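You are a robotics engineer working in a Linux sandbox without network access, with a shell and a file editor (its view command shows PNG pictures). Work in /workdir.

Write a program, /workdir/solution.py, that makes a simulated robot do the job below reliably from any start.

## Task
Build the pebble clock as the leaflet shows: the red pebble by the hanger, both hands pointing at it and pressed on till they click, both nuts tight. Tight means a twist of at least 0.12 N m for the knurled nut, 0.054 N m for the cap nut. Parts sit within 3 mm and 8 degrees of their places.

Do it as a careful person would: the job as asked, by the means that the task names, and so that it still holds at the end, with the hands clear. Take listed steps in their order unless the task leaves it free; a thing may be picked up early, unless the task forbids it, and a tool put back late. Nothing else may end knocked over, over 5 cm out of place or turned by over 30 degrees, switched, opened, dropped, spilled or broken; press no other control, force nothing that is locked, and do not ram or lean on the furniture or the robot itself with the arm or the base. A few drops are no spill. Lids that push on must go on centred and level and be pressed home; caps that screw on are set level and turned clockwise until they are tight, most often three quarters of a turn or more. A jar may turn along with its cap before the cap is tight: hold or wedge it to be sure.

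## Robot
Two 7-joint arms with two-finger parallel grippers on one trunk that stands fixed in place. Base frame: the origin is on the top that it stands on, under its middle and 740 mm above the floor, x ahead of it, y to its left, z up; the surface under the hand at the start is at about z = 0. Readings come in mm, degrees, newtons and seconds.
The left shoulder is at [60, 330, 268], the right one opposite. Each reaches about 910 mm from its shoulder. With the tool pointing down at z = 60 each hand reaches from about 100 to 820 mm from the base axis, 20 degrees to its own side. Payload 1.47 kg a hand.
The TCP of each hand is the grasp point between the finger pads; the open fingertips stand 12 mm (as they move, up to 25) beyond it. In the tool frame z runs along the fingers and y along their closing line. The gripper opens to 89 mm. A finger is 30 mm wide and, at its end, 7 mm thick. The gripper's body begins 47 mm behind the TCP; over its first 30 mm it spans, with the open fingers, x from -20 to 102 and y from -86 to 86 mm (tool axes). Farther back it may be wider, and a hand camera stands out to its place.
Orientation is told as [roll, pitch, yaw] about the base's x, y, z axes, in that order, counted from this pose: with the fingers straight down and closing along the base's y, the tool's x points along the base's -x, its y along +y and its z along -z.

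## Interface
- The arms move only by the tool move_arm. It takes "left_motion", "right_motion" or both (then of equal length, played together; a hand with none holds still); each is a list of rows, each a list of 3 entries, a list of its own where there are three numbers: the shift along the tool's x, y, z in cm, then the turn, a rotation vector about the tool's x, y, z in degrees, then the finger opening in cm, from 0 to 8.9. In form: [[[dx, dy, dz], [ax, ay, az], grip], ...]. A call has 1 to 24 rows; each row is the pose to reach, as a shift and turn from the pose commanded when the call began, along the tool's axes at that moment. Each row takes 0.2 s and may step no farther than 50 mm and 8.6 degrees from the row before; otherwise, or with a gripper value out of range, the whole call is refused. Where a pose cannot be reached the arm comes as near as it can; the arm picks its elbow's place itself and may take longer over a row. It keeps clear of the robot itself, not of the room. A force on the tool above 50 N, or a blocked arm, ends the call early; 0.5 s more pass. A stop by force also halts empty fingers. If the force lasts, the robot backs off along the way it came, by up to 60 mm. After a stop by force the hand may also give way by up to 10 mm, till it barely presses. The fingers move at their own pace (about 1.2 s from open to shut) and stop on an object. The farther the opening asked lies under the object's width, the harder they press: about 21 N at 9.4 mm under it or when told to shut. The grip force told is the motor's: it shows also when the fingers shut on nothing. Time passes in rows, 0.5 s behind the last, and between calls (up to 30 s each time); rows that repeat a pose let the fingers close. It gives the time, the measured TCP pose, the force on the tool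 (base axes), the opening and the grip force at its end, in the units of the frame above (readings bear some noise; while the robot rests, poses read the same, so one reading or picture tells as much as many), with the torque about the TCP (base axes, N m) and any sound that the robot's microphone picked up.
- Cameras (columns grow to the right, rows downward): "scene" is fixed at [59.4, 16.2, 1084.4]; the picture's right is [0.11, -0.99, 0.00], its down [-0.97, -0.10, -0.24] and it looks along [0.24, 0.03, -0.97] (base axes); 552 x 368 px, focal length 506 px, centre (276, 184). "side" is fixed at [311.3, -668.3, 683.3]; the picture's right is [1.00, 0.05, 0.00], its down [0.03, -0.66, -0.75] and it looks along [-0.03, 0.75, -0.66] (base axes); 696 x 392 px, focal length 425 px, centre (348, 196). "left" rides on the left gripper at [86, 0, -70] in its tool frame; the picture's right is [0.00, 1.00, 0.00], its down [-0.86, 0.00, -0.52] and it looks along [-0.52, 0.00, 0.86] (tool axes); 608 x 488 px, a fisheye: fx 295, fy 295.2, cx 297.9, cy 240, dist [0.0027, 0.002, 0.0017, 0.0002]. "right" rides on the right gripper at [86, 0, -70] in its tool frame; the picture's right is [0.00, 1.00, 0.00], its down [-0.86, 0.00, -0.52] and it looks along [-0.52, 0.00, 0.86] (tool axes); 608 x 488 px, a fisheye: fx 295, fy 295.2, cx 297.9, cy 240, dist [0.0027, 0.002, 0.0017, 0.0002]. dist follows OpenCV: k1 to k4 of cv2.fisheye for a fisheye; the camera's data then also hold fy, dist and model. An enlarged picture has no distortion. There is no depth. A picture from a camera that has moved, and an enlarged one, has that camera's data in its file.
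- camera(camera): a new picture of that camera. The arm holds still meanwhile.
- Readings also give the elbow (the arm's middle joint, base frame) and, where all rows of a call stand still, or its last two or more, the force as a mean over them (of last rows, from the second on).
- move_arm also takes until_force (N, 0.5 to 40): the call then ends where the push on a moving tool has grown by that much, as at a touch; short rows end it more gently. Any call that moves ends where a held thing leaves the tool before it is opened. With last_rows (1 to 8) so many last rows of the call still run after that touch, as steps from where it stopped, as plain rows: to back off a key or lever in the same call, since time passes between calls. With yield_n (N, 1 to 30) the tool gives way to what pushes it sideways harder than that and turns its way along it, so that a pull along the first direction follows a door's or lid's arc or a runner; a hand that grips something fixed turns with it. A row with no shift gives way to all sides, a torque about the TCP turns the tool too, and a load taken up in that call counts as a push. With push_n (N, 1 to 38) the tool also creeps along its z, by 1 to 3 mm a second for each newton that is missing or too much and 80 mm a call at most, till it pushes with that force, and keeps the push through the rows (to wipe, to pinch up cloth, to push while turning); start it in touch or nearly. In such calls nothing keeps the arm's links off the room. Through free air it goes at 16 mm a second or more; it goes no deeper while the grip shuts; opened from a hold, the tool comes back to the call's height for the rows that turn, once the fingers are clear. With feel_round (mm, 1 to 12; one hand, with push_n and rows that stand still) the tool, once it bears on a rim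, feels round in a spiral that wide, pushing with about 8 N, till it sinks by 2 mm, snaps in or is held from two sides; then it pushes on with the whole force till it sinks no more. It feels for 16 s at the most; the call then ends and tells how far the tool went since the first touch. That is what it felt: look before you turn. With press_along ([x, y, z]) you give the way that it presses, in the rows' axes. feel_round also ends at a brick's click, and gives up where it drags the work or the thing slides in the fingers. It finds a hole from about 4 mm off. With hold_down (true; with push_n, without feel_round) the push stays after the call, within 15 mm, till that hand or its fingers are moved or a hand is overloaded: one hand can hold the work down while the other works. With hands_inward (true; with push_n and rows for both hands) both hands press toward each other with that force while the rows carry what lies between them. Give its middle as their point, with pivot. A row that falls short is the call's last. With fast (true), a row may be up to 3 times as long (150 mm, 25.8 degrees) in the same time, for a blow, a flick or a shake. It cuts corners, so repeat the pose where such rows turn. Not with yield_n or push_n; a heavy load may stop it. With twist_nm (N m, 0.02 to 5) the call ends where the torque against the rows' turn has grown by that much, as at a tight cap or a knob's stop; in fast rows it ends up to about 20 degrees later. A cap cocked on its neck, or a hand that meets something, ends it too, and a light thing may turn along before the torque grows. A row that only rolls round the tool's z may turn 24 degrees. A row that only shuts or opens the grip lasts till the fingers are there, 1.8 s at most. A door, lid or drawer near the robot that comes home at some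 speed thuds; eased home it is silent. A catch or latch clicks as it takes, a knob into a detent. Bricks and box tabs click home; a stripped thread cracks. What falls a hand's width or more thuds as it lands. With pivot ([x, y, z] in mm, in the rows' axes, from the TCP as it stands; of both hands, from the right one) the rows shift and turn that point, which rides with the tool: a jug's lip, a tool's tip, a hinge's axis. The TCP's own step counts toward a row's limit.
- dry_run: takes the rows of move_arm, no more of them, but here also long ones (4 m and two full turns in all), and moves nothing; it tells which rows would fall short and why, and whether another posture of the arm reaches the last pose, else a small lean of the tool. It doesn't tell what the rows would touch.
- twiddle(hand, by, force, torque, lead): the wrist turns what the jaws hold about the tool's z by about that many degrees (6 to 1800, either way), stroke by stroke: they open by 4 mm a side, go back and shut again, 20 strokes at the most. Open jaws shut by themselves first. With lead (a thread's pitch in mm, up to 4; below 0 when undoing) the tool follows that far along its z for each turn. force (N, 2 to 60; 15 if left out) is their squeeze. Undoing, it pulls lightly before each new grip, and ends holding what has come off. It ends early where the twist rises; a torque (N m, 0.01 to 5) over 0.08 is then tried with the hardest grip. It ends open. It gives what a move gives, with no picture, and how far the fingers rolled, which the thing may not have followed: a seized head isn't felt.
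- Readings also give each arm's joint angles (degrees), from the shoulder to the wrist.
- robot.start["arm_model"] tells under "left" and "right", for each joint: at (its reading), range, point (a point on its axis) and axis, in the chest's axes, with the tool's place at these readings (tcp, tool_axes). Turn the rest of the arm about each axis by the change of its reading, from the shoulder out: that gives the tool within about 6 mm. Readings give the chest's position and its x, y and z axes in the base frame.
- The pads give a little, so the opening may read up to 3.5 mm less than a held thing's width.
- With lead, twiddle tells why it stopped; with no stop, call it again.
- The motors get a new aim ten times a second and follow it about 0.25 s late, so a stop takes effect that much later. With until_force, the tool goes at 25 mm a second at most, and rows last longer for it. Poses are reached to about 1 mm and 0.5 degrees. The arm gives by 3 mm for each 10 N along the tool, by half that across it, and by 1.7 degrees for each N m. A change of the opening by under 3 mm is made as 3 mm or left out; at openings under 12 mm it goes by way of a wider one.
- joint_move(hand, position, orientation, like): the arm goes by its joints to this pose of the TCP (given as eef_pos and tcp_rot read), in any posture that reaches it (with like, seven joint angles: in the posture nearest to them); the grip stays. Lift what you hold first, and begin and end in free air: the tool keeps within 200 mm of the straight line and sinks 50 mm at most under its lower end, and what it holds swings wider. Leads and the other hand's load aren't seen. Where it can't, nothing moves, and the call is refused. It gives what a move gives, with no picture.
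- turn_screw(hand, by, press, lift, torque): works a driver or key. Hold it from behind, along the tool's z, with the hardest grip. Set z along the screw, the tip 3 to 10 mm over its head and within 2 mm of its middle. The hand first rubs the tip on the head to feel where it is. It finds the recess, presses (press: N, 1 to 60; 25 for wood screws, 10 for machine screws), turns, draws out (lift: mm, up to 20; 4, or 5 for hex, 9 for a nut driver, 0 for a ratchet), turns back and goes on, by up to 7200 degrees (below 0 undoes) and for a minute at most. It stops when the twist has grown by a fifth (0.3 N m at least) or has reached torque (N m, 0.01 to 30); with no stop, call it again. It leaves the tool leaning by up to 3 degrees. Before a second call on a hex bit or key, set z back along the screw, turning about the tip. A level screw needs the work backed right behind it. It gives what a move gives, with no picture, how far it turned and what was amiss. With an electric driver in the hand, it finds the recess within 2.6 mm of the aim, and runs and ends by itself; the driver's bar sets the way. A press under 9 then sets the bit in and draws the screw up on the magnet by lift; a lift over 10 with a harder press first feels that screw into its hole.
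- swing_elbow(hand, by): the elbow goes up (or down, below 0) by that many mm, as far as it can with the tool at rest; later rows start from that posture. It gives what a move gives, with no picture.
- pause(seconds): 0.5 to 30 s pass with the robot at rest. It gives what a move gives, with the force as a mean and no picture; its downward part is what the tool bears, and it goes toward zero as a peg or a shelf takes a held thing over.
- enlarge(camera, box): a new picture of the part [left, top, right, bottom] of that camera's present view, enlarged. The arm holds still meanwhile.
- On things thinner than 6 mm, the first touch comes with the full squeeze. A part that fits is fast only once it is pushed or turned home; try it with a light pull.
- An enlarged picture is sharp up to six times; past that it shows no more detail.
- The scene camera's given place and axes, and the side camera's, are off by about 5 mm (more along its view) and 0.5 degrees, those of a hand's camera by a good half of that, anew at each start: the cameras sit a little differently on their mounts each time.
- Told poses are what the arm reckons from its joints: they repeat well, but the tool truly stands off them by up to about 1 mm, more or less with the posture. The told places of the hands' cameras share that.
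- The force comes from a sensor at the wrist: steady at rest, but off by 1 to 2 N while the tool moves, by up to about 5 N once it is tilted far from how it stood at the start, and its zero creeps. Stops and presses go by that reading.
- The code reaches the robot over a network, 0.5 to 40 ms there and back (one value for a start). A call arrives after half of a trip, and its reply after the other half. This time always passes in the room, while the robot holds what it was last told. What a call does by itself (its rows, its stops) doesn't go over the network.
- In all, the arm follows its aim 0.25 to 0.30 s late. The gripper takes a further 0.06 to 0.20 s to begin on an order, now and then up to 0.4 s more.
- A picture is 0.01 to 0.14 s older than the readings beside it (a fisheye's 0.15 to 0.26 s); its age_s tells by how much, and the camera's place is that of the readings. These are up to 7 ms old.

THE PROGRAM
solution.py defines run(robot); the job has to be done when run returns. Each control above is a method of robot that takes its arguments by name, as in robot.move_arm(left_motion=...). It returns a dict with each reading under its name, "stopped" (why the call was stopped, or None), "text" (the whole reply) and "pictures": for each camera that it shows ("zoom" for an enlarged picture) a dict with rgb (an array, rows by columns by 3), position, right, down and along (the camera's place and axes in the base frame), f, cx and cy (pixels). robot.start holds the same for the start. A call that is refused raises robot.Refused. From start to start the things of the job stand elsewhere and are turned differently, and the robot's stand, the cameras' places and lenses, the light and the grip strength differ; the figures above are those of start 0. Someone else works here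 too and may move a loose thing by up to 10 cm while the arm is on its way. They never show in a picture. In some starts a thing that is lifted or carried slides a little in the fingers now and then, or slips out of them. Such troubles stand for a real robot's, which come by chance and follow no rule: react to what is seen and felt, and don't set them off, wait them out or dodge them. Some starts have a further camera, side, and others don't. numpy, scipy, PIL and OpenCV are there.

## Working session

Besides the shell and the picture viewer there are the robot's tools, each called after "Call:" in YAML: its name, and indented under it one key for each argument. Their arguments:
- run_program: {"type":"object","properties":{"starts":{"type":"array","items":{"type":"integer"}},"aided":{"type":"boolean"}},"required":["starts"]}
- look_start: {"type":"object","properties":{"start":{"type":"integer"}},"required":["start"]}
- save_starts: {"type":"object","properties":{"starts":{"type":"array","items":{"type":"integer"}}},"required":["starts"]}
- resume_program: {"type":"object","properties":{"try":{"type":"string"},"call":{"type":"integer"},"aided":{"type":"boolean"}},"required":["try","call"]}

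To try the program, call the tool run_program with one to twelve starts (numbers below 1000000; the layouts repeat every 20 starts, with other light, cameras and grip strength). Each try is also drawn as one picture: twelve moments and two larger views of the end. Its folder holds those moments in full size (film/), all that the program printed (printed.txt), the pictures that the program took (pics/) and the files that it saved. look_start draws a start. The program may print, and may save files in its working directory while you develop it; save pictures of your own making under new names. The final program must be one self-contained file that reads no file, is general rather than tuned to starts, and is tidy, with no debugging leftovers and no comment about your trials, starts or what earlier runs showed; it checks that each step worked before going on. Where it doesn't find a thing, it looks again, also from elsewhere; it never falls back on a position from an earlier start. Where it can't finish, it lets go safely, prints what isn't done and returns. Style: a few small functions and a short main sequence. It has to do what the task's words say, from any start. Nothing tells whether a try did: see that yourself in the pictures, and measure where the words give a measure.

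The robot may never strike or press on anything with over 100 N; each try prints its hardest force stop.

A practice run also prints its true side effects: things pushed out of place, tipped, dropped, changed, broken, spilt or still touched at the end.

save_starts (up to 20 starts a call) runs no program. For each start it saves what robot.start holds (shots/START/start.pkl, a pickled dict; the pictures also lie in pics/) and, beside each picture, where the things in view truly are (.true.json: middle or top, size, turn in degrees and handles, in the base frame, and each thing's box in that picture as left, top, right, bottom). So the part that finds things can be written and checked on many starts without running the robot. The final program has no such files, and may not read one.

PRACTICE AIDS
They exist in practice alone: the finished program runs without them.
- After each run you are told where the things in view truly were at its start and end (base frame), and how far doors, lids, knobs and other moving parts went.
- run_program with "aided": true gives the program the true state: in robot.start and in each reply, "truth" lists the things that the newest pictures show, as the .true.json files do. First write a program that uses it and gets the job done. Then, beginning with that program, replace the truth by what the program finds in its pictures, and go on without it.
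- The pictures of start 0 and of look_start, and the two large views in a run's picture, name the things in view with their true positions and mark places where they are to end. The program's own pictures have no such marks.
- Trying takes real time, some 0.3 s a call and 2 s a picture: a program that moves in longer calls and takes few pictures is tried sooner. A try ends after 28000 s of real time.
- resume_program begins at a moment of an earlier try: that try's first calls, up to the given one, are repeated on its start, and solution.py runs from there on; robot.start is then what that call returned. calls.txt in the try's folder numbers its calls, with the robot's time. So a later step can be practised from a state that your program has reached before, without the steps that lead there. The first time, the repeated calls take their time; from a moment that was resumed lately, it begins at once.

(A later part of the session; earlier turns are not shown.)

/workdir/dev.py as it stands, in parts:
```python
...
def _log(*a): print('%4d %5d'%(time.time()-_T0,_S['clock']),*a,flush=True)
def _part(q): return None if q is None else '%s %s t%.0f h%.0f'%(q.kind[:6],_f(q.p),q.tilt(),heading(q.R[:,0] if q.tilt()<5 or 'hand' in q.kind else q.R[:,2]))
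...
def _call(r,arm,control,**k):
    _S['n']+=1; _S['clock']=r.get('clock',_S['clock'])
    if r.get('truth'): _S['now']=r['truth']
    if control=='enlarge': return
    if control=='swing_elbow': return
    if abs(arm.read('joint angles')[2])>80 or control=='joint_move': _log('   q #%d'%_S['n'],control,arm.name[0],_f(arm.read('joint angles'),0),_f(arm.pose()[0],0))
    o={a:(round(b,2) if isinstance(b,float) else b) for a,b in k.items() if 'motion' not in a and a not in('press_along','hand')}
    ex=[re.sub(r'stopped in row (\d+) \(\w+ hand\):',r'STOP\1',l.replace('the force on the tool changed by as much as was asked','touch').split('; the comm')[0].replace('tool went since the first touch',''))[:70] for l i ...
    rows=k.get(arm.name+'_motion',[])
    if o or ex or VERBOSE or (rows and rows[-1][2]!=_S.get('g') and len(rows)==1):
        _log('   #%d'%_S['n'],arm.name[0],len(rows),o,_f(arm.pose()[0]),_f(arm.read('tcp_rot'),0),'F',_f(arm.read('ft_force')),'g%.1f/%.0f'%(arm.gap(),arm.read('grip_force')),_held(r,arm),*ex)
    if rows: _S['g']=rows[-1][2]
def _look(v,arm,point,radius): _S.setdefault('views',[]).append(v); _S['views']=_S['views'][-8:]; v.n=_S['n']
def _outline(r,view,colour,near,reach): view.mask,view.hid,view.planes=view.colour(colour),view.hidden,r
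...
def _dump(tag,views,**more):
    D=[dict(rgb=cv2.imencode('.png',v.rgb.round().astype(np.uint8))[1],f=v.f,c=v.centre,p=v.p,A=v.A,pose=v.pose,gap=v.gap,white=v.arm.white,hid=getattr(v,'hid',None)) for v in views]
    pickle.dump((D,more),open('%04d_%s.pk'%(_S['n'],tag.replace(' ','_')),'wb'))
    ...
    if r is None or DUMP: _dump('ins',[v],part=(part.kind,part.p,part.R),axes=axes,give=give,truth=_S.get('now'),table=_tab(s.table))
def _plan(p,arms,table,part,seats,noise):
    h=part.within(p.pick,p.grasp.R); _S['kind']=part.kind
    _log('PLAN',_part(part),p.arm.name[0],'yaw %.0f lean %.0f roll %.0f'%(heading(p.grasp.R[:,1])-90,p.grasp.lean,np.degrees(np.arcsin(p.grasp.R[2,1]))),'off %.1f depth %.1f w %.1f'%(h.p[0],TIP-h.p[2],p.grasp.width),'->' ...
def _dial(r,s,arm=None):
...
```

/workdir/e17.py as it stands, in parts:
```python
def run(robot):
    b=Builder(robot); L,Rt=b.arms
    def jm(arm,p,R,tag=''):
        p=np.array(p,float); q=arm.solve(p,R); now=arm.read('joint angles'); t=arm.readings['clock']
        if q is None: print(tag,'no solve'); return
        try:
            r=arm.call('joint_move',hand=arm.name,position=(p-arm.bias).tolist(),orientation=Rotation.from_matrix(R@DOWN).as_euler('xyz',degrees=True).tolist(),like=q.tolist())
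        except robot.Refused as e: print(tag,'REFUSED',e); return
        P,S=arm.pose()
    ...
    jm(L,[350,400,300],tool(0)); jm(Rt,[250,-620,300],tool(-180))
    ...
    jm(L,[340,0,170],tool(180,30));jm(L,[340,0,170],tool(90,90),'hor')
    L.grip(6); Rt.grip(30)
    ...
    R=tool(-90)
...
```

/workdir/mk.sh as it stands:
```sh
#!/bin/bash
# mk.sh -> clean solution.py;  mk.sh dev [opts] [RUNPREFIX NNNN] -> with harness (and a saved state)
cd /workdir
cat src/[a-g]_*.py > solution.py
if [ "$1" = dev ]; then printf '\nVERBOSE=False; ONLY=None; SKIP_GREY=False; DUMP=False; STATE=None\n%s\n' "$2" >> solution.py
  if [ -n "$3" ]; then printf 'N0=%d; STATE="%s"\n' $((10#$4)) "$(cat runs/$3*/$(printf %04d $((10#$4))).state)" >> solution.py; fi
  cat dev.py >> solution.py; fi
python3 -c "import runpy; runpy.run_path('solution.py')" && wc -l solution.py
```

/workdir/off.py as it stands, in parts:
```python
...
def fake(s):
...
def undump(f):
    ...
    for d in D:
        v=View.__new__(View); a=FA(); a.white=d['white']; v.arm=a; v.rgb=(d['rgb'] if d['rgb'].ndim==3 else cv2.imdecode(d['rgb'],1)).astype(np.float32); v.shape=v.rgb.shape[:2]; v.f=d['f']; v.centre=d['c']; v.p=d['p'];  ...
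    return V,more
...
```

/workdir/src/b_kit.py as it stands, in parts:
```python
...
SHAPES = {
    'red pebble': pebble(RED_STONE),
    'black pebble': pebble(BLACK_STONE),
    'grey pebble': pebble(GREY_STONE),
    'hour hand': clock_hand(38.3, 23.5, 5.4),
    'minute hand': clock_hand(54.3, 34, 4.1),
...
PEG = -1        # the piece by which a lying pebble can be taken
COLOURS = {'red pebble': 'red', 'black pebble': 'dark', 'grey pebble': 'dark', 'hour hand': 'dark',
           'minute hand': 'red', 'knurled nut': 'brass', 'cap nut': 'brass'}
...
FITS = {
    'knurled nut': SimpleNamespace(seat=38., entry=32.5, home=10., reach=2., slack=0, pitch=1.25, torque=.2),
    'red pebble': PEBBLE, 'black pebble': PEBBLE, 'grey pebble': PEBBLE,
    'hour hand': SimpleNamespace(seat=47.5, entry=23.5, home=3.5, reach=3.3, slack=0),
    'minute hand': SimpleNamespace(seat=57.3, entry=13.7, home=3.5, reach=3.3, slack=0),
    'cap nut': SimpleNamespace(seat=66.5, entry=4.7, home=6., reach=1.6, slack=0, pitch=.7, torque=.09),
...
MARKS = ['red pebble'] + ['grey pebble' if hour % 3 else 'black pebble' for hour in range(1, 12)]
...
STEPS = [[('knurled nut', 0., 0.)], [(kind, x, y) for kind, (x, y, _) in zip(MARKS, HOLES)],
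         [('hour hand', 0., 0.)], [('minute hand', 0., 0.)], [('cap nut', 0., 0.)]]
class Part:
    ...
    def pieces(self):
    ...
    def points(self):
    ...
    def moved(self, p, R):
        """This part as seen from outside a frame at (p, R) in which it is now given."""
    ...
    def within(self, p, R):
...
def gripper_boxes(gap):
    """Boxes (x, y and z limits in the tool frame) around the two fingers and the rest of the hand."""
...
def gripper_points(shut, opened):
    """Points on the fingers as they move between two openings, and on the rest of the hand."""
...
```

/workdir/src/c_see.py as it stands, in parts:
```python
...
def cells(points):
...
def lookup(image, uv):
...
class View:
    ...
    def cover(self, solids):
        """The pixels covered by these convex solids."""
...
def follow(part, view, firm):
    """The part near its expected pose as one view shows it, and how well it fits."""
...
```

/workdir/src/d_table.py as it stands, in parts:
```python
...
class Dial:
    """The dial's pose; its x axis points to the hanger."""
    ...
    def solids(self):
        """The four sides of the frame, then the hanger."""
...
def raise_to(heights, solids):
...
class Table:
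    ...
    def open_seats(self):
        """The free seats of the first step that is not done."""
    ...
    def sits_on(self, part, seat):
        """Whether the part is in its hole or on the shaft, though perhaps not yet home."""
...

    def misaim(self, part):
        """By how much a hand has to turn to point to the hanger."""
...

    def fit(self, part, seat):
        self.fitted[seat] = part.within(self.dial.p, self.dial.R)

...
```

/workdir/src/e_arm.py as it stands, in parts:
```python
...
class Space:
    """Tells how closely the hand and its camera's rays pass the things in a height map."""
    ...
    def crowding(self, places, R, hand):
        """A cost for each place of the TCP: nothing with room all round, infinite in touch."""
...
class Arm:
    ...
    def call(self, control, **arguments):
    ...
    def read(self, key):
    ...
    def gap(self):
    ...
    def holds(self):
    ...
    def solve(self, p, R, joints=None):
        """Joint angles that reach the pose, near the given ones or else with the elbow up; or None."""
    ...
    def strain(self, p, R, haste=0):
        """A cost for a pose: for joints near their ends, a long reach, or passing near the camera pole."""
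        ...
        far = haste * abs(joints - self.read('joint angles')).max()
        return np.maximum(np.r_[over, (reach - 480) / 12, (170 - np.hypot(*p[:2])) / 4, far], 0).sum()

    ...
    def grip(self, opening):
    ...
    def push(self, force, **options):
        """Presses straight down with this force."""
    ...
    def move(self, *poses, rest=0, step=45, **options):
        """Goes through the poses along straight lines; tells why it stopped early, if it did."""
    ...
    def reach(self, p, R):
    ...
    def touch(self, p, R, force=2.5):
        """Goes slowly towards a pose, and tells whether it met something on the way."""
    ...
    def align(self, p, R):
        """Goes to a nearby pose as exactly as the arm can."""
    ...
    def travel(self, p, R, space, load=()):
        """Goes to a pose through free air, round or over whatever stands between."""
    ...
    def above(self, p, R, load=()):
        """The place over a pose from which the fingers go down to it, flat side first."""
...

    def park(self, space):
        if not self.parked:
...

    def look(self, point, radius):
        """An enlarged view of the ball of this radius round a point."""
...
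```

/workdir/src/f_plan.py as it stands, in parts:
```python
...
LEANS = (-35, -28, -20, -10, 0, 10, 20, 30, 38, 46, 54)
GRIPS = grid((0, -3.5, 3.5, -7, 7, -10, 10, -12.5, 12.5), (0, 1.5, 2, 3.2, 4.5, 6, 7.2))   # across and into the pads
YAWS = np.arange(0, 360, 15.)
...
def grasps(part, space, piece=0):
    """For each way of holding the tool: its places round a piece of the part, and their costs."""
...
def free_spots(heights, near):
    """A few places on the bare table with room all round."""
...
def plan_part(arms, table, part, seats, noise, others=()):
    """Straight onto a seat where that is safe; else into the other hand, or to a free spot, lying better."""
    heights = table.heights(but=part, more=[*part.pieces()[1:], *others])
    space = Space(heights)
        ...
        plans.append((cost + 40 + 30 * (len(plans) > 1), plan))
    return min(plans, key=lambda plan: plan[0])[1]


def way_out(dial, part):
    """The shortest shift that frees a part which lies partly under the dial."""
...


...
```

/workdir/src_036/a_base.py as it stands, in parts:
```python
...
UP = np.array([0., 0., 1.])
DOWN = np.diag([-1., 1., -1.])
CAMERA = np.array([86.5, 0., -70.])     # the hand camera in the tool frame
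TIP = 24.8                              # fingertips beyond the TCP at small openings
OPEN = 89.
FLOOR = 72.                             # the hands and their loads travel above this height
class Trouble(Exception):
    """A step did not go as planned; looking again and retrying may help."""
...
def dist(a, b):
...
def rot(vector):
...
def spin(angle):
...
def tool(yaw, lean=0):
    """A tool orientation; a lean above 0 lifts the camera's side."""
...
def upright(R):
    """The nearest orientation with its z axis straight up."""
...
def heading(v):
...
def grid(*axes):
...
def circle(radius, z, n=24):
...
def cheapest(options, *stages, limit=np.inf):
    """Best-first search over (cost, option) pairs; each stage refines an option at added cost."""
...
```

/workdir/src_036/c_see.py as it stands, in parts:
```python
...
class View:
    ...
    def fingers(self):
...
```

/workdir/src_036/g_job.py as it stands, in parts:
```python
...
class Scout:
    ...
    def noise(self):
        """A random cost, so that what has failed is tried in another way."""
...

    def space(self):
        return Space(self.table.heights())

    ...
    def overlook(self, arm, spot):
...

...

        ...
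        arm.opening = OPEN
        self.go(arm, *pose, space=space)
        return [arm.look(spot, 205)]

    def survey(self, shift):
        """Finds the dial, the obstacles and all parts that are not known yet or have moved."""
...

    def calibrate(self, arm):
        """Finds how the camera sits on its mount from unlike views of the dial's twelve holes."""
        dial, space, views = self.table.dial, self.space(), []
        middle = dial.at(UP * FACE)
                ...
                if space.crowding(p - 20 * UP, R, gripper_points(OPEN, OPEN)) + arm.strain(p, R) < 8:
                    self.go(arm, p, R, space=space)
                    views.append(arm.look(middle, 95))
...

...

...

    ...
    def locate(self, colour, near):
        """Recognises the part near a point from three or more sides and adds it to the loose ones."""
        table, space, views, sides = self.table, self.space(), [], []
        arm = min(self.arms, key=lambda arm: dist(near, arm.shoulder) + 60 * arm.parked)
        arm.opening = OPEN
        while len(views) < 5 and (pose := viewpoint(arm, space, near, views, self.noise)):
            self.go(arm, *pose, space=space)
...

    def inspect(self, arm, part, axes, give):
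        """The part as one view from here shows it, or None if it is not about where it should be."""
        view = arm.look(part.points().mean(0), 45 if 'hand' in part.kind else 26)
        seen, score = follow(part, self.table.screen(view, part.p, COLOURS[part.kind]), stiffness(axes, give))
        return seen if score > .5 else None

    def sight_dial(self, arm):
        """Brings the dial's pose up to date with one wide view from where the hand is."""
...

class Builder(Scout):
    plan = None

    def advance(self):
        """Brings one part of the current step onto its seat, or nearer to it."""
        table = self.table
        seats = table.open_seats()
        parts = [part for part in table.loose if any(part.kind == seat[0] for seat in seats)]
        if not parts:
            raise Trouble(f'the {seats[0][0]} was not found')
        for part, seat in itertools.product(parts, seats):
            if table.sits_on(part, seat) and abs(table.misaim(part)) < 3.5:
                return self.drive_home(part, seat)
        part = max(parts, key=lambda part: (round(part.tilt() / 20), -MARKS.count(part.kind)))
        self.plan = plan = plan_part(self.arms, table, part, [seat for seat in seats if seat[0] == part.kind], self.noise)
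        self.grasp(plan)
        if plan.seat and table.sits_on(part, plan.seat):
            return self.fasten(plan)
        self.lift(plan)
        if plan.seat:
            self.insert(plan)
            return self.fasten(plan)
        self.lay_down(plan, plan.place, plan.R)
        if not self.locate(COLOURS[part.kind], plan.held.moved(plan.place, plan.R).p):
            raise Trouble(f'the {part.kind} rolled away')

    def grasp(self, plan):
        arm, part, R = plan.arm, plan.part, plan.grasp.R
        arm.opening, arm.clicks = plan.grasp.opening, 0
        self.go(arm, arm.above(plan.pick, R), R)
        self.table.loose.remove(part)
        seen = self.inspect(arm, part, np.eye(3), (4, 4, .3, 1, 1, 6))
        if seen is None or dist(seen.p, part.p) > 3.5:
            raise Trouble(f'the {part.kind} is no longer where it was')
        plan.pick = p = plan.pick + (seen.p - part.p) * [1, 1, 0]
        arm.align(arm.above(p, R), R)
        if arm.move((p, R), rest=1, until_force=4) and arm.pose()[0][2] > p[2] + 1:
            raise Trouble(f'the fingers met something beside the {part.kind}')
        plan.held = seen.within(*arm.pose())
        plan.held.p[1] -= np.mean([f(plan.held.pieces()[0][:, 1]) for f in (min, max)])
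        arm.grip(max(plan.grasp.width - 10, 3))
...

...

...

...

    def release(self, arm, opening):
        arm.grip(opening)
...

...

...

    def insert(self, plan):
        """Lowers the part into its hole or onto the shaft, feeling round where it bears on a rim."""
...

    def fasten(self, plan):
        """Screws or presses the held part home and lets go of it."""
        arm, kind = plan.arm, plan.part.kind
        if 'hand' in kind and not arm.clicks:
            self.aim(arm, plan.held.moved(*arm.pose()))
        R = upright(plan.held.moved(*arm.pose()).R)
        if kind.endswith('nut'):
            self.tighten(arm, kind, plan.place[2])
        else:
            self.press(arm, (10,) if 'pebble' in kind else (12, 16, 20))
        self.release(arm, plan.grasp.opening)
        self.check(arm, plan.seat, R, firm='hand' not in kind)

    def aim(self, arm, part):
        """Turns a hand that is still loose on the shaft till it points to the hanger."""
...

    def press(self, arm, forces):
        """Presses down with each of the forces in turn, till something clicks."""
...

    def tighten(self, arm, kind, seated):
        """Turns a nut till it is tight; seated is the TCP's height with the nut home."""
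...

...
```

```bash
cd /workdir && cat > ed.py <<'E'
def sub(f,a,b):
    f='/workdir/'+f; s=open(f).read(); assert s.count(a)==1,(f,s.count(a),a); open(f,'w').write(s.replace(a,b))
def cut(f,a,b,new):
    f='/workdir/'+f; s=open(f).read(); assert s.count(a)==1,(f,s.count(a),a); i=s.index(a); j=s.index(b,i) if b else len(s); open(f,'w').write(s[:i]+new+s[j:])
E
python3 - <<'E'
from ed import *
f='src/g_job.py'
cut(f,"    def space(self):","    def survey(",'''    def partner(self, arm):
        return self.arms[arm is self.arms[0]]

    def offering(self, arm):
        """The solids of the other hand, if that holds a pebble out to this one."""
        other = self.partner(arm)
        return other.solids() if other.holds() and other.plan.grasp.piece == PEG else []

    def space(self, arm):
        return Space(self.table.heights(more=self.offering(arm)))

    def park(self, arm):
        if not arm.parked:
            arm.travel(np.array([250, 620 * arm.side, 300.]), tool(-135 + 45 * arm.side), self.space(arm))
            arm.parked = True

    def go(self, arm, p, R, load=()):
        if not self.offering(arm):
            self.park(self.partner(arm))
        arm.travel(p, R, self.space(arm), load)

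    def overlook(self, arm, spot):
        """A wide view straight down on a spot."""
        space, hand = self.space(arm), gripper_points(OPEN, OPEN)
        poses = [(spot + 420 * UP - R @ CAMERA, R) for R in (tool(yaw, 15) for yaw in YAWS)]
        options = [(abs(dist(p[:2], arm.shoulder[:2]) - 420) / 15 + space.crowding(p, R, hand), (p, R)) for p, R in poses]
        pose = cheapest(options, lambda p, R: [(arm.strain(p, R, haste=.04), (p, R))])[1]
        if pose is None:
            return []
        arm.opening = OPEN
        self.go(arm, *pose)
        return [arm.look(spot, 205)]

''')
sub(f,"dial, space, views = self.table.dial, self.space(), []","dial, space, views = self.table.dial, self.space(arm), []")
sub(f,"self.go(arm, p, R, space=space)","self.go(arm, p, R)")
sub(f,"""        table, space, views, sides = self.table, self.space(), [], []
        arm = min(self.arms, key=lambda arm: dist(near, arm.shoulder) + 60 * arm.parked)
""","""        arm = min(self.arms, key=lambda arm: dist(near, arm.shoulder) + 60 * arm.parked)
        table, space, views, sides = self.table, self.space(arm), [], []
""")
sub(f,"self.go(arm, *pose, space=space)","self.go(arm, *pose)")
sub(f,"""    def inspect(self, arm""",'''    def find_again(self, expected):
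        """Locates a part that has just been let go."""
        part = self.locate(COLOURS[expected.kind], expected.p)
        if part is None:
            raise Trouble(f'the {expected.kind} is not where it was let go')
        if part.kind == 'knurled nut' and part.R[:, 2] @ expected.R[:, 2] < 0:
            part.R = part.R @ DOWN
        return part

    def inspect(self, arm''')
sub(f,"""        seen, score = follow(""","""        view.hidden |= view.cover(self.offering(arm)[:5])
        seen, score = follow(""")
cut(f,"class Builder(Scout):","    def release(",'''class Builder(Scout):
    def advance(self):
        """Brings one part of the current step onto its seat, or nearer to it."""
        table = self.table
        seats = table.open_seats()
        parts = [part for part in table.loose if any(part.kind == seat[0] for seat in seats)]
        if not parts:
            raise Trouble(f'the {seats[0][0]} was not found')
        for part, seat in itertools.product(parts, seats):
            if table.sits_on(part, seat) and abs(table.misaim(part)) < 3.5:
                return self.drive_home(part, seat)
        part = max(parts, key=lambda part: (round(part.tilt() / 20), -MARKS.count(part.kind)))
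        seats = [seat for seat in seats if seat[0] == part.kind]
        plan = plan_part(self.arms, table, part, seats, self.noise)
        if plan is None:
            return self.nudge(part)
        self.grasp(plan)
        if plan.seat and table.sits_on(part, plan.seat):
            return self.fasten(plan)
        self.lift(plan)
        if plan.grasp.piece == PEG:
            plan = self.hand_over(plan, seats)
        if plan.seat is None:
            return self.find_again(self.lay_down(plan, plan.place, plan.R))
        self.insert(plan)
        return self.fasten(plan)

    def grasp(self, plan):
        arm, part, R = plan.arm, plan.part, plan.grasp.R
        arm.plan, arm.opening, arm.clicks = plan, plan.grasp.opening, 0
        self.go(arm, arm.above(plan.pick, R), R)
        self.table.take(part)
        seen = self.inspect(arm, part, np.eye(3), (4, 4, .3, 1, 1, 6))
        if seen is None or dist(seen.p, part.p) > 3.5:
            if not self.offering(arm):
                raise Trouble(f'the {part.kind} is no longer where it was')
            seen = part
        p = plan.pick + (seen.p - part.p) * [1, 1, 0]
        arm.align(arm.above(p, R), R)
        if arm.move((p, R), rest=1, until_force=4) and arm.pose()[0][2] > p[2] + 1:
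            raise Trouble(f'the fingers met something beside the {part.kind}')
        plan.held = seen.within(*arm.pose())
        plan.held.p[1] -= np.mean([f(plan.held.pieces()[plan.grasp.piece][:, 1]) for f in (min, max)])
        arm.grip(max(plan.grasp.width - 10, 0))
        if not arm.holds() or abs(arm.gap() - plan.grasp.width) > 3.5:
            raise Trouble(f'the {part.kind} is not in the fingers')

    def lift(self, plan):
        (p, R), arm = plan.arm.pose(), plan.arm
        p = p + way_out(self.table.dial, plan.part) + UP
        if arm.move((p, R), (arm.above(p, R, plan.held.pieces()), R), until_force=6):
            raise Trouble(f'the {plan.part.kind} is caught')

    def hand_over(self, offer, seats):
        """Holds a pebble out by its peg and takes it from above with the other hand."""
        giver, taker = offer.arm, self.partner(offer.arm)
        self.go(giver, offer.place, offer.R, offer.held.pieces())
        p, R = giver.pose()
        plan = plan_part([taker], self.table, offer.held.moved(p, R), seats, self.noise, giver.solids())
        if plan is None:
            raise Trouble(f'the {taker.name} hand cannot take the {offer.part.kind} over')
        self.grasp(plan)
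        giver.grip(offer.grasp.opening)
        giver.reach(p - 60 * R[:, 2], R)
        return plan

    def carry(self, plan, p, R):
        load = plan.held.pieces()
        self.go(plan.arm, plan.arm.above(p, R, load), R, load)
        if not plan.arm.holds():
            raise Trouble(f'the {plan.part.kind} slipped out of the fingers')

    def lay_down(self, plan, p, R):
        """Lets the part go with the tool in this pose, and tells how it should lie."""
        self.carry(plan, p, R)
        plan.arm.move((p, R), until_force=3)
        self.release(plan.arm, plan.grasp.opening)
        return plan.held.moved(p, R)

''')
cut(f,"    def fasten(","    def aim(",'''    def fasten(self, plan):
        """Screws or presses the held part home and lets go of it."""
        arm, kind = plan.arm, plan.part.kind
        if 'hand' in kind and not arm.clicks:
            self.aim(arm, plan.held.moved(*arm.pose()))
        R = upright(plan.held.moved(*arm.pose()).R)
        if kind.endswith('nut'):
            arm.push(4)
            return self.tighten(arm, plan.seat, plan.place[2])
        self.press(arm, (10,) if 'pebble' in kind else (12, 16, 20))
        self.release(arm, plan.grasp.opening)
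        return self.check(arm, plan.seat, R, firm='pebble' in kind)

''')
cut(f,"    def tighten(",None,'''    def tighten(self, arm, seat, seated):
        """Turns a nut till it is tight and lets go; seated is the TCP's height with the nut home."""
        kind, (p, R) = seat[0], arm.pose()
        fit, opening = FITS[kind], 2 * SHAPES[kind][0][:, 0].max() + 10
        for _ in range(10):
            reply = arm.call('twiddle', hand=arm.name, by=540, force=18, torque=fit.torque, lead=fit.pitch)
            arm.opening = opening
            if 'rose to the torque' in (reply['stopped'] or ''):
                self.release(arm, opening)
                return self.check(arm, seat, np.eye(3), firm=True)
            arm.align(np.r_[p[:2], seated + fit.pitch], tool(heading(arm.pose()[1][:, 1]) - 90))
        self.release(arm, opening)
        if kind == 'knurled nut':       # its thread takes from one side only
            return self.find_again(Part(kind, self.table.dial.seat(*seat), DOWN))
        raise Trouble(f'the {kind} does not get tight')

    def check(self, arm, seat, R, firm):
        """Looks at a part that should be on its seat, turned like this, and notes if it is home."""
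        table, kind = self.table, seat[0]
        self.sight_dial(arm)
        expected = Part(kind, table.dial.seat(*seat), R)
        part = self.inspect(arm, expected, np.eye(3), (.7, .7, 3, 2, 2, 15))
        clicked = 'hand' in kind and arm.clicks
        if not (clicked or part and table.is_home(part, seat)):
            part = self.find_again(expected)
        table.take(part)
        if clicked or firm and table.is_home(part, seat):
            table.fit(part or expected, seat)
        else:
            table.loose.append(part)

    def hover(self, p, opening):
        """Brings the handier arm, pointing down, over a place for its TCP."""
        space, hand = Space(self.table.heights()), gripper_points(opening, opening)
        options = [(space.crowding(p, tool(yaw), hand) + 4 * arm.parked + self.noise(), (arm, tool(yaw)))
                   for arm in self.arms for yaw in YAWS]
        choice = cheapest(options, lambda arm, R: [(arm.strain(p, R), (arm, R))])[1]
        if choice is None:
            raise Trouble('a part is out of reach')
        arm, R = choice
        arm.opening, arm.clicks = opening, 0
        self.go(arm, arm.above(p, R), R)
        return arm, R

    def drive_home(self, part, seat):
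        """Presses or screws home a part that sits on its seat already."""
        kind, fit, nut = part.kind, FITS[part.kind], part.kind.endswith('nut')
        _, radius, top = SHAPES[kind][0].max(0)
        opening, tcp = (2 * round(radius + 5), TIP - fit.reach) if nut else (8, TIP + top)
        self.table.take(part)
        arm, R = self.hover(part.p + UP * tcp, opening)
        self.sight_dial(arm)
        home = self.table.dial.seat(*seat) + UP * tcp
        arm.align(np.r_[home[:2], part.p[2] + tcp + 4], R)
        if nut:
            arm.touch(np.r_[home[:2], max(part.p[2] + tcp, home[2] + fit.pitch)], R)
            return self.tighten(arm, seat, home[2])
        arm.touch(home - 2 * UP, R)
        self.press(arm, (12,) if 'pebble' in kind else (14, 19, 24, 30))
        self.release(arm, opening)
        return self.check(arm, seat, part.R, firm=True)

    def nudge(self, part):
        """Rolls a part that the fingers cannot get round towards more room, under a fingertip."""
        self.table.take(part)
        room = cv2.distanceTransform(np.uint8(self.table.heights() < part.p[2]), cv2.DIST_L2, 5)
        shift = max(circle(15, 0), key=lambda shift: lookup(room, cells(part.p + shift)) + self.noise())
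        top = np.r_[part.p[:2], part.pieces()[0][:, 2].max() + TIP]
        arm, R = self.hover(top + 6 * UP, 0)
        arm.touch(top - 3 * UP, R, 1.5)
        arm.move((arm.pose()[0] + 1.5 * shift, R), step=3, push_n=2)
        self.release(arm, 0)
        self.find_again(part.moved(shift, np.eye(3)))

    def let_go(self):
        """Lays down whatever is still held and lifts both hands clear."""
        for arm in sorted(self.arms, key=lambda arm: -arm.pose()[0][2]):
            (p, R), plan = arm.pose(), arm.plan
            if arm.holds() and not self.offering(arm) and not arm.move((arm.above(p, R, plan.held.pieces()), R), until_force=4):
                self.lay_down(plan, *plan_rest(self.table, plan, self.noise))
            elif p[2] < FLOOR + TIP or self.offering(arm):
                self.release(arm, arm.gap() + 8 * arm.holds())

    def finish(self):
        for step in (self.let_go, *(functools.partial(self.park, arm) for arm in self.arms)):
            try:
                step()
            except (Trouble, self.arms[0].robot.Refused) as trouble:
                print('While clearing the hands:', trouble)
        undone = self.table.faults()
        print('Not done: ' + ', '.join(undone) if undone else 'The clock is built.')


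def run(robot):
    builder, moves = Builder(robot), 0
    for attempt in range(20):
        try:
            builder.let_go()
            builder.survey(spin(100 * attempt)[:, 0] * 45 * (attempt > 0))
            while builder.table.open_seats() and moves < 60:
                builder.advance()
                moves, builder.doubt = moves + 1, builder.doubt / 2
            break
        except (Trouble, robot.Refused) as trouble:
            print('Looking again:', trouble)
            builder.doubt += 5
    builder.finish()
''')
f='src/e_arm.py'
cut(f,"    def park(self","    def look(","")
f='src/d_table.py'
sub(f,"    def misaim(",'''    def is_home(self, part, seat):
        return self.sits_on(part, seat) and part.p[2] < self.dial.seat(*seat)[2] + 1.5 and abs(self.misaim(part)) < 8

    def misaim(''')
sub(f,"    def fit(self",'''    def faults(self):
        """What is missing or wrong."""
        missing = [seat[0] for step in STEPS for seat in step if seat not in self.fitted]
        return missing + [f'the aim of the {part.kind}' for part in self.fitted.values()
                          if 'hand' in part.kind and abs(heading(part.R[:, 0])) > 8]

    def take(self, part):
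        self.loose = [other for other in self.loose if other is not part]

    def fit(self''')
f='src/f_plan.py'
sub(f,"def way_out(",'''def plan_rest(table, plan, noise):
    """A tool pose for laying down a part that is in the fingers already."""
    heights, grasp = table.heights(), [(plan.grasp, plan.pick[None], np.zeros(1))]
    goals = functools.partial(rest_goals, free_spots(heights, plan.arm.pose()[0]))
    rest = plan_move([plan.arm], plan.part, grasp, goals, Space(heights), noise)[1]
    return (rest.place, rest.R) if rest else (plan.pick, plan.grasp.R)


def way_out(''')
# harness
f='dev.py'
sub(f,"pose=v.pose,gap=v.gap,","pose=v.pose,gap=v.gap,")
sub(f,"v.n=_S['n']","v.n=_S['n']; v.pose,v.gap=arm.pose(),arm.gap()")
sub(f,"if abs(arm.read('joint angles')[2])>80 or control=='joint_move':","if control=='joint_move' and abs(arm.read('joint angles')-k['like']).max()<12 and not r['stopped'] and not VERBOSE and 'leant' not in r['text']: return\n    if abs(arm.read('joint angles')[2])>80 or control=='joint_move':")
sub(f,"a not in('press_along','hand')","a not in('press_along','hand','position','orientation','force','torque','lead')")
sub(f,"def _plan(p,arms,table,part,seats,noise):\n","def _plan(p,arms,table,part,seats,noise,others=()):\n    if p is None: return _log('PLAN none',_part(part),_S.pop('costs',0))\n")
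sub(f,"'off %.1f depth %.1f w %.1f'%(h.p[0],TIP-h.p[2],p.grasp.width)","'off %.1f depth %.1f w %.1f'%(h.p[0],TIP-h.p[2],p.grasp.width),'hold %.1f'%_hold(h,p.grasp.piece)")
sub(f,"def _plan(","def _hold(h,piece):\n    b=h.pieces()[piece]; return min(min(15-abs(c[0]),TIP-c[2]) for c in [b[abs(b[:,1]-s)<.4].mean(0) for s in (b[:,1].min(),b[:,1].max())])\ndef _plan(")
sub('off.py',"v.hidden=v.fingers(); V.append(v)","v.hidden=v.cover([grid(*box)@v.pose[1].T+v.pose[0] for box in gripper_boxes(v.gap)[:4]]); V.append(v)")
E
cat >> off.py <<'E'
def load(run,n=None):
    import zlib,base64
    F=sorted(glob.glob(f'/workdir/runs/{run}*/*.state')); f=F[0] if n is None else F[n] if n<=0 else [x for x in F if x.endswith('%04d.state'%n)][0]
    d=pickle.loads(zlib.decompress(base64.b64decode(open(f,'rb').read()))); b=fake(int(f.split('_start')[1].split('/')[0])%20); t=b.table
    t.dial,t.blocks,t.posts=Dial(*d['dial']),d['blocks'],d['posts']; t.wall_heights=cv2.imdecode(np.frombuffer(d['walls'],np.uint8),0).astype(np.float32)*2
    t.loose=[Part(*q) for q in d['loose']]; t.fitted={k:Part(*q) for k,q in d['fitted'].items()}; return b
_pm=plan_move; COST=[]
def plan_move(*a):
    r=_pm(*a); COST.append(round(float(r[0]),1)); return r
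def show(p):
    c=COST[:]; COST.clear()
    if p is None: return print('  none',c)
    h=p.part.within(p.pick,p.grasp.R); b=h.pieces()[p.grasp.piece]; hold=min(min(15-abs(c[0]),TIP-c[2]) for c in [b[abs(b[:,1]-s)<.4].mean(0) for s in (b[:,1].min(),b[:,1].max())])
    q=p.arm.solve(p.place,p.R)
    print('  ',p.part.kind[:6],p.part.p.round(),'t%.0f'%p.part.tilt(),p.arm.name[0],'yaw %.0f lean %.0f off %.1f dep %.1f hold %.1f'%(heading(p.grasp.R[:,1])-90,p.grasp.lean,h.p[0],TIP-h.p[2],hold),'PEG' if p.grasp.piece else 'seat' if p.seat else 'rest',p.place.round(),'t%.0f'%h.moved(p.place,p.R).tilt(),c,q.round() if p.grasp.piece else '')
def plan(b,part):
    seats=[s for st in STEPS for s in st if s[0]==part.kind and s not in b.table.fitted]; t=time.time()
    p=plan_part(b.arms,b.table,part,seats,b.noise); show(p)
    if p and p.grasp.piece:
        held=part.within(p.pick,p.grasp.R); sol=[grid(*box)@p.R.T+p.place for box in gripper_boxes(6)]; b.table.take(part)
        show(plan_part([b.partner(p.arm)],b.table,held.moved(p.place,p.R),seats,b.noise,sol)); b.table.loose.append(part)
    return p
E
cat > t16.py <<'E'
from off import *
b=load('036_start2')
for q in b.table.loose:
    if 'grey' in q.kind and q.p[0]<290: plan(b,q)
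print('last'); b=load('036_start2',-1)
for q in list(b.table.loose):
    if 'pebble' in q.kind: plan(b,q)
b=load('036_start7'); b.table.loose=[q for q in b.table.loose if 'red' not in q.kind]
for kind,tilt,yaw in (('red',174,0),('red',160,90),('red',125,30),('black',86,200),('grey',90,0),('grey',80,100),('grey',65,100),('red',65,30)):
    R=spin(yaw)@rot([0,tilt,0])@spin(70); q=Part(kind+' pebble',[300,-110 if kind!='grey' else 480,0],R); q.p[2]-=q.points()[:,2].min(); b.table.loose.append(q); t=time.time(); plan(b,q); print('     %.1fs'%(time.time()-t)); b.table.take(q)
E
./mk.sh dev && python3 t16.py
```

```text
1640 solution.py
   grey p [215. 255.  29.] t0 r yaw -96 lean 0 off 0.0 dep 7.2 hold 5.0 seat [286.  10.  61.] t0 [24.8] 
   grey p [271. 254.  29.] t0 l yaw -190 lean -20 off 10.0 dep 6.0 hold 3.0 seat [283.  12.  64.] t0 [25.4] 
   grey p [272. 310.  29.] t0 l yaw -195 lean -20 off 10.0 dep 6.0 hold 3.1 seat [283.  12.  64.] t0 [21.3] 
   grey p [273. 366.  29.] t0 l yaw -186 lean -20 off 10.0 dep 6.0 hold 2.9 seat [283.  11.  64.] t0 [23.2] 
   grey p [217. 367.  29.] t0 l yaw -190 lean -28 off 10.0 dep 4.5 hold 1.7 seat [286.  11.  66.] t0 [36.2] 
   grey p [216. 311.  29.] t0 r yaw -107 lean 0 off 0.0 dep 7.2 hold 5.0 seat [285.  11.  61.] t0 [30.8] 
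last
   grey p [238. 111.  43.] t104 l yaw -262 lean 0 off -28.5 dep -0.7 hold 2.5 PEG [297.  24. 167.] t15 [inf, 40.8, 53.1] [ 18.  11.  -5. 151.  88.  91.  18.]
   grey p [290.  -1. 195.] t15 r yaw -105 lean 15 off 0.0 dep 7.2 hold 4.1 rest [ 474. -330.   37.] t0 [inf, 16.1] 
  none [inf, inf, inf, inf]
     5.4s
  none [inf, inf, inf, inf]
     5.2s
  none [inf, inf, inf, inf]
     4.2s
  none [inf, inf, inf, inf]
     3.6s
  none [inf, inf, inf, inf]
     3.8s
  none [inf, inf, inf, inf]
     3.7s
  none [inf, inf]
     2.4s
  none [inf, inf]
     2.4s
```

```bash
cd /workdir && python3 - <<'E'
from ed import *
f='src/f_plan.py'
cut(f,"    heights = table.heights(but=part, more=[*part","    return min(plans",'''    heights, around = table.heights(but=part), Space(table.heights(but=part, more=[*part.pieces()[1:], *others]))
    space, choices = Space(heights), list(grasps(part, around))
    plans = [plan_move(arms, part, choices, functools.partial(seat_goals, table, seats), space, noise)]
    if plans[0][0] > 55 and 'pebble' in part.kind and part.tilt() > 70:
        pegs = list(grasps(part, space, PEG))
        plans += [plan_move([arm], part, pegs, functools.partial(offer_goals, table.dial, arm.side), space, noise)
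                  for arm in arms]
    if min(cost for cost, _ in plans) > 70:
        goals = functools.partial(rest_goals, free_spots(raise_to(heights.copy(), part.pieces()), part.p))
        cost, plan = plan_move(arms, part, choices, goals, space, noise)
        plans.append((cost + 40 + 30 * (len(plans) > 1), plan))
''')
sub(f,"GRIPS = grid((0, -3.5, 3.5, -7, 7, -10, 10, -12.5, 12.5), (0, 1.5, 2, 3.2, 4.5, 6, 7.2))   # across and into the pads",
"GRIPS = grid((0, -3.5, 3.5, -7, 7, -9, 9, -10.7, 10.7, -12.5, 12.5),     # across the pads\n             (0, 1.2, 2, 3.2, 4.3, 5.4, 6.3, 7.2))                       # and into them")
s=open('t16.py').read().replace("[300,-110 if kind!='grey' else 480,0]","[440,-130 if kind!='grey' else 440,0] if yaw!=90 else [170,-180,0]")
s=s.replace("print('last')","""L,Rt=b.arms
for lean in (0,-10,-20,-28):
    R=tool(193,lean); p=np.array([217,367,50.]); print(lean,L.solve(p,R),L.strain(p,R))
for lean in (0,10,20,28):
    R=tool(77,-0)@np.eye(3); R=tool(77+180,lean); print(lean,Rt.solve(p,R),Rt.strain(p,R))
print('last')""")
open('t16.py','w').write("import numpy; numpy.set_printoptions(precision=0,suppress=True)\n"+s)
E
python3 t16.py
```

```text
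   grey p [215. 255.  29.] t0 r yaw -96 lean 0 off 0.0 dep 7.2 hold 5.0 seat [286.  10.  61.] t0 [24.8] 
   grey p [271. 254.  29.] t0 l yaw -190 lean -10 off 9.0 dep 6.3 hold 3.7 seat [280.  12.  63.] t0 [26.0] 
   grey p [272. 310.  29.] t0 l yaw -195 lean -20 off 9.0 dep 5.4 hold 2.5 seat [284.  12.  64.] t0 [23.9] 
   grey p [273. 366.  29.] t0 l yaw -186 lean -20 off 9.0 dep 5.4 hold 2.4 seat [284.  11.  64.] t0 [25.5] 
   grey p [217. 367.  29.] t0 l yaw -190 lean -28 off 9.0 dep 4.3 hold 2.2 seat [287.  10.  65.] t0 [31.4] 
   grey p [216. 311.  29.] t0 r yaw -107 lean 0 off 0.0 dep 7.2 hold 5.0 seat [285.  11.  61.] t0 [30.8] 
0 None inf
-10 None inf
-20 [-13. -25.   0. 172.  -0.  52.  -0.] 8.329068500439263
-28 [-13. -15.   0. 166.  -0.  57.  -0.] 1.727988123897319
0 [77. 66.  0. 43. -0. 71.  0.] 21.468738816751085
10 [77. 53. -0. 69. -0. 47.  0.] 19.53678893013219
20 [77. 48. -0. 84. -0. 28.  1.] 19.53678893013219
28 [77. 45. -0. 93. -1. 14.  1.] 19.682740786508518
last
   grey p [238. 111.  43.] t104 l yaw -262 lean 0 off -28.5 dep -0.7 hold 2.5 PEG [297.  24. 167.] t15 [inf, 40.8, 53.1] [ 18.  11.  -5. 151.  88.  91.  18.]
   grey p [290.  -1. 195.] t15 r yaw -105 lean 15 off 0.0 dep 7.2 hold 4.1 seat [252. 101.  61.] t0 [20.1] 
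   red pe [ 440. -130.   10.] t174 r yaw 0 lean -20 off -9.0 dep -0.0 hold 1.3 rest [ 498. -306.   35.] t166 [inf, inf, inf, 64.5] 
     7.5s
   red pe [ 170. -180.   10.] t160 l yaw 77 lean 30 off -23.2 dep -7.5 hold 3.1 PEG [348. -28. 172.] t42 [inf, 44.8, 56.0] [ 22.  17.  -3. 140.  94.  88.  23.]
   red pe [340. -60. 195.] t42 r yaw -105 lean 38 off 3.5 dep 6.3 hold 4.7 seat [289.  45.  62.] t0 [18.3] 
     12.4s
   red pe [ 440. -130.   11.] t125 l yaw 35 lean -10 off -24.1 dep -8.5 hold 2.4 PEG [349. -27. 171.] t46 [inf, 67.7, inf] [ 22.  18.  -3. 140.  94.  88.  23.]
   red pe [340. -60. 195.] t46 r yaw -105 lean 46 off 0.0 dep 7.2 hold 4.4 seat [290.  48.  61.] t0 [14.7] 
     9.7s
   black  [ 440. -130.   12.] t86 r yaw 5 lean -20 off -10.7 dep 1.2 hold 1.5 rest [ 493. -314.   31.] t86 [inf, inf, inf, 79.7] 
     5.2s
   grey p [440. 440.  10.] t90 l yaw -180 lean -10 off 28.7 dep 6.1 hold 2.5 PEG [295. -41. 122.] t9 [inf, 69.3, inf] [  29.   23.   -4.  145.  100.   88. -168.]
   grey p [290. -60. 150.] t9 r yaw -150 lean -6 off 10.7 dep 6.3 hold 3.8 seat [314.  25.  63.] t0 [18.8] 
     9.0s
   grey p [440. 440.  11.] t80 l yaw -260 lean 0 off -28.7 dep 6.1 hold 2.5 PEG [295. -41. 167.] t9 [inf, 30.1, inf] [ 29.  13.  -4. 148.  99.  87.  19.]
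   grey p [290. -60. 195.] t9 r yaw -105 lean -9 off 0.0 dep 7.2 hold 3.0 seat [321.  33.  61.] t0 [14.1] 
     9.6s
   grey p [440. 440.  11.] t65 l yaw -260 lean 0 off -12.5 dep 7.2 hold 4.0 rest [550. 304.  31.] t111 [76.5, 21.2] 
     4.1s
   red pe [ 440. -130.   13.] t65 r yaw -0 lean -20 off -10.7 dep 2.0 hold 1.0 rest [ 505. -306.   35.] t116 [inf, 73.9] 
     3.7s
```

```bash
cd /workdir && python3 - <<'E'
from ed import *
sub('src/e_arm.py',"(reach - 480) / 12","(reach - 520) / 15")
E
./mk.sh dev "ONLY=lambda s:'pebble' not in s[0] or 'red' in s[0]; SKIP_GREY=True"
```

```text
1639 solution.py
```

Call:
run_program:
  starts: [15,3]
  aided: true

```text
start 15: the program ran to its end; ended at 822 s after 328 calls; force stops 0; side effects: none; picture: runs/038_start15/film.png
truly, at the start (base frame, mm): clock dial middle [317.0, 50.0, 33.0], turned -88.0 degrees; pegged pebble middle [260.0, -123.0, 14.0], turned 41.0 degrees; pegged pebble middle [264.0, 366.0, 23.0], turned 85.0 degrees; pegged pebble middle [264.0, 310.0, 23.0], turned -155.0 degrees; pegged pebble middle [344.0, -274.0, 24.0], turned 16.0 degrees; pegged pebble middle [264.0, 254.0, 23.0], turned 43.0 degrees; pegged pebble middle [320.0, 366.0, 23.0], turned -129.0 degrees; pegged pebble middle [438.0, -162.0, 14.0], turned -158.0 degrees; pegged pebble middle [320.0, 310.0, 23.0], turned -136.0 degrees; pegged pebble middle [320.0, 254.0, 23.0], turned 129.0 degrees; pegged pebble middle [483.0, -250.0, 14.0], turned -47.0 degrees; pegged pebble middle [376.0, 366.0, 23.0], turned 177.0 degrees; pegged pebble middle [376.0, 310.0, 23.0], turned -177.0 degrees; knurled nut middle [283.0, -224.0, 18.0], turned 92.0 degrees; hour hand middle [158.0, -108.0, 5.0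], turned 116.0 degrees; minute hand middle [203.0, -361.0, 10.0], turned -10.0 degrees
truly, at the end (base frame, mm): clock dial middle [316.0, 50.0, 33.0], turned -88.0 degrees; pegged pebble middle [369.0, 51.0, 38.0], turned 179.0 degrees; pegged pebble middle [264.0, 366.0, 23.0], turned 85.0 degrees; pegged pebble middle [264.0, 310.0, 23.0], turned -155.0 degrees; pegged pebble middle [344.0, -274.0, 24.0], turned 16.0 degrees; pegged pebble middle [264.0, 254.0, 23.0], turned 43.0 degrees; pegged pebble middle [320.0, 366.0, 23.0], turned -129.0 degrees; pegged pebble middle [438.0, -162.0, 14.0], turned -158.0 degrees; pegged pebble middle [320.0, 310.0, 23.0], turned -136.0 degrees; pegged pebble middle [320.0, 254.0, 23.0], turned 129.0 degrees; pegged pebble middle [483.0, -250.0, 14.0], turned -47.0 degrees; pegged pebble middle [376.0, 366.0, 23.0], turned 177.0 degrees; pegged pebble middle [376.0, 310.0, 23.0], turned -177.0 degrees; knurled nut middle [302.0, 49.0, 38.0], turned 93.0 degrees; hour hand middle [317.0, 50.0, 48.0], turned -88.0 degrees; minute hand middle [325.0, 50.0, 57.0], turned -87.0 degrees
Looking again: the left arm has no free way
Not done: grey pebble, grey pebble, black pebble, grey pebble, grey pebble, black pebble, grey pebble, grey pebble, black pebble, grey pebble, grey pe
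 523   821 end

start 3: the program ran to its end; ended at 11 s after 2 calls; force stops 0; side effects: none; picture: runs/038_start3/film.png
truly, at the start (base frame, mm): clock dial middle [341.0, 68.0, 33.0], turned -95.0 degrees; pegged pebble middle [341.0, -223.0, 24.0], turned -157.0 degrees; pegged pebble middle [264.0, 366.0, 23.0], turned 85.0 degrees; pegged pebble middle [264.0, 310.0, 23.0], turned -155.0 degrees; pegged pebble middle [336.0, -282.0, 24.0], turned 9.0 degrees; pegged pebble middle [264.0, 254.0, 23.0], turned 43.0 degrees; pegged pebble middle [320.0, 366.0, 23.0], turned -129.0 degrees; pegged pebble middle [417.0, -111.0, 14.0], turned 42.0 degrees; pegged pebble middle [320.0, 310.0, 23.0], turned -136.0 degrees; pegged pebble middle [320.0, 254.0, 23.0], turned 129.0 degrees; pegged pebble middle [480.0, -230.0, 14.0], turned 42.0 degrees; pegged pebble middle [376.0, 366.0, 23.0], turned 177.0 degrees; pegged pebble middle [376.0, 310.0, 23.0], turned -177.0 degrees; knurled nut middle [281.0, -226.0, 18.0], turned 86.0 degrees; hour hand middle [227.0, -155.0, 13.0], turned -60.0 degrees; minute hand middle [244.0, -332.0, 13.0], turned -96.0 degrees
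truly, at the end (base frame, mm): clock dial middle [341.0, 68.0, 33.0], turned -95.0 degrees; pegged pebble middle [341.0, -223.0, 24.0], turned -157.0 degrees; pegged pebble middle [264.0, 366.0, 23.0], turned 85.0 degrees; pegged pebble middle [264.0, 310.0, 23.0], turned -155.0 degrees; pegged pebble middle [336.0, -282.0, 24.0], turned 9.0 degrees; pegged pebble middle [264.0, 254.0, 23.0], turned 43.0 degrees; pegged pebble middle [320.0, 366.0, 23.0], turned -129.0 degrees; pegged pebble middle [417.0, -111.0, 14.0], turned 42.0 degrees; pegged pebble middle [320.0, 310.0, 23.0], turned -136.0 degrees; pegged pebble middle [320.0, 254.0, 23.0], turned 129.0 degrees; pegged pebble middle [480.0, -230.0, 14.0], turned 42.0 degrees; pegged pebble middle [376.0, 366.0, 23.0], turned 177.0 degrees; pegged pebble middle [376.0, 310.0, 23.0], turned -177.0 degrees; knurled nut middle [281.0, -226.0, 18.0], turned 86.0 degrees; hour hand middle [227.0, -155.0, 13.0], turned -60.0 degrees; minute hand middle [244.0, -332.0, 13.0], turned -96.0 degrees
Looking again: the right arm has no free way
Looking again: the right arm has no free way
Looking again: the right arm has no free way
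Looking again: the right arm has no free way
Looking again: the right arm has no free way
Looking again: the right arm has no free way
Looking again: the right arm has no free way
Looking again: the right arm has no free way
Looking again: the right arm has no free way
Looking again: the right arm has no free way
Looking again: the right arm has no free way
Looking again: the right arm has no free way
Looking again: the right arm has no free way
Looking again: the right arm has no free way
Looking again: the right arm has no free way
Looking again: the right arm has no free way
Looking again: the right arm has no free way
Looking again: the right arm has no free way
Looking again: the right arm has no free way
Looking again: the right arm has no free way
Not done: knurled nut, red pebble, grey pebble, grey pebble, black pebble, grey pebble, grey pebble, black pebble, grey pebble, grey pebble, black peb
  10    11 end
```

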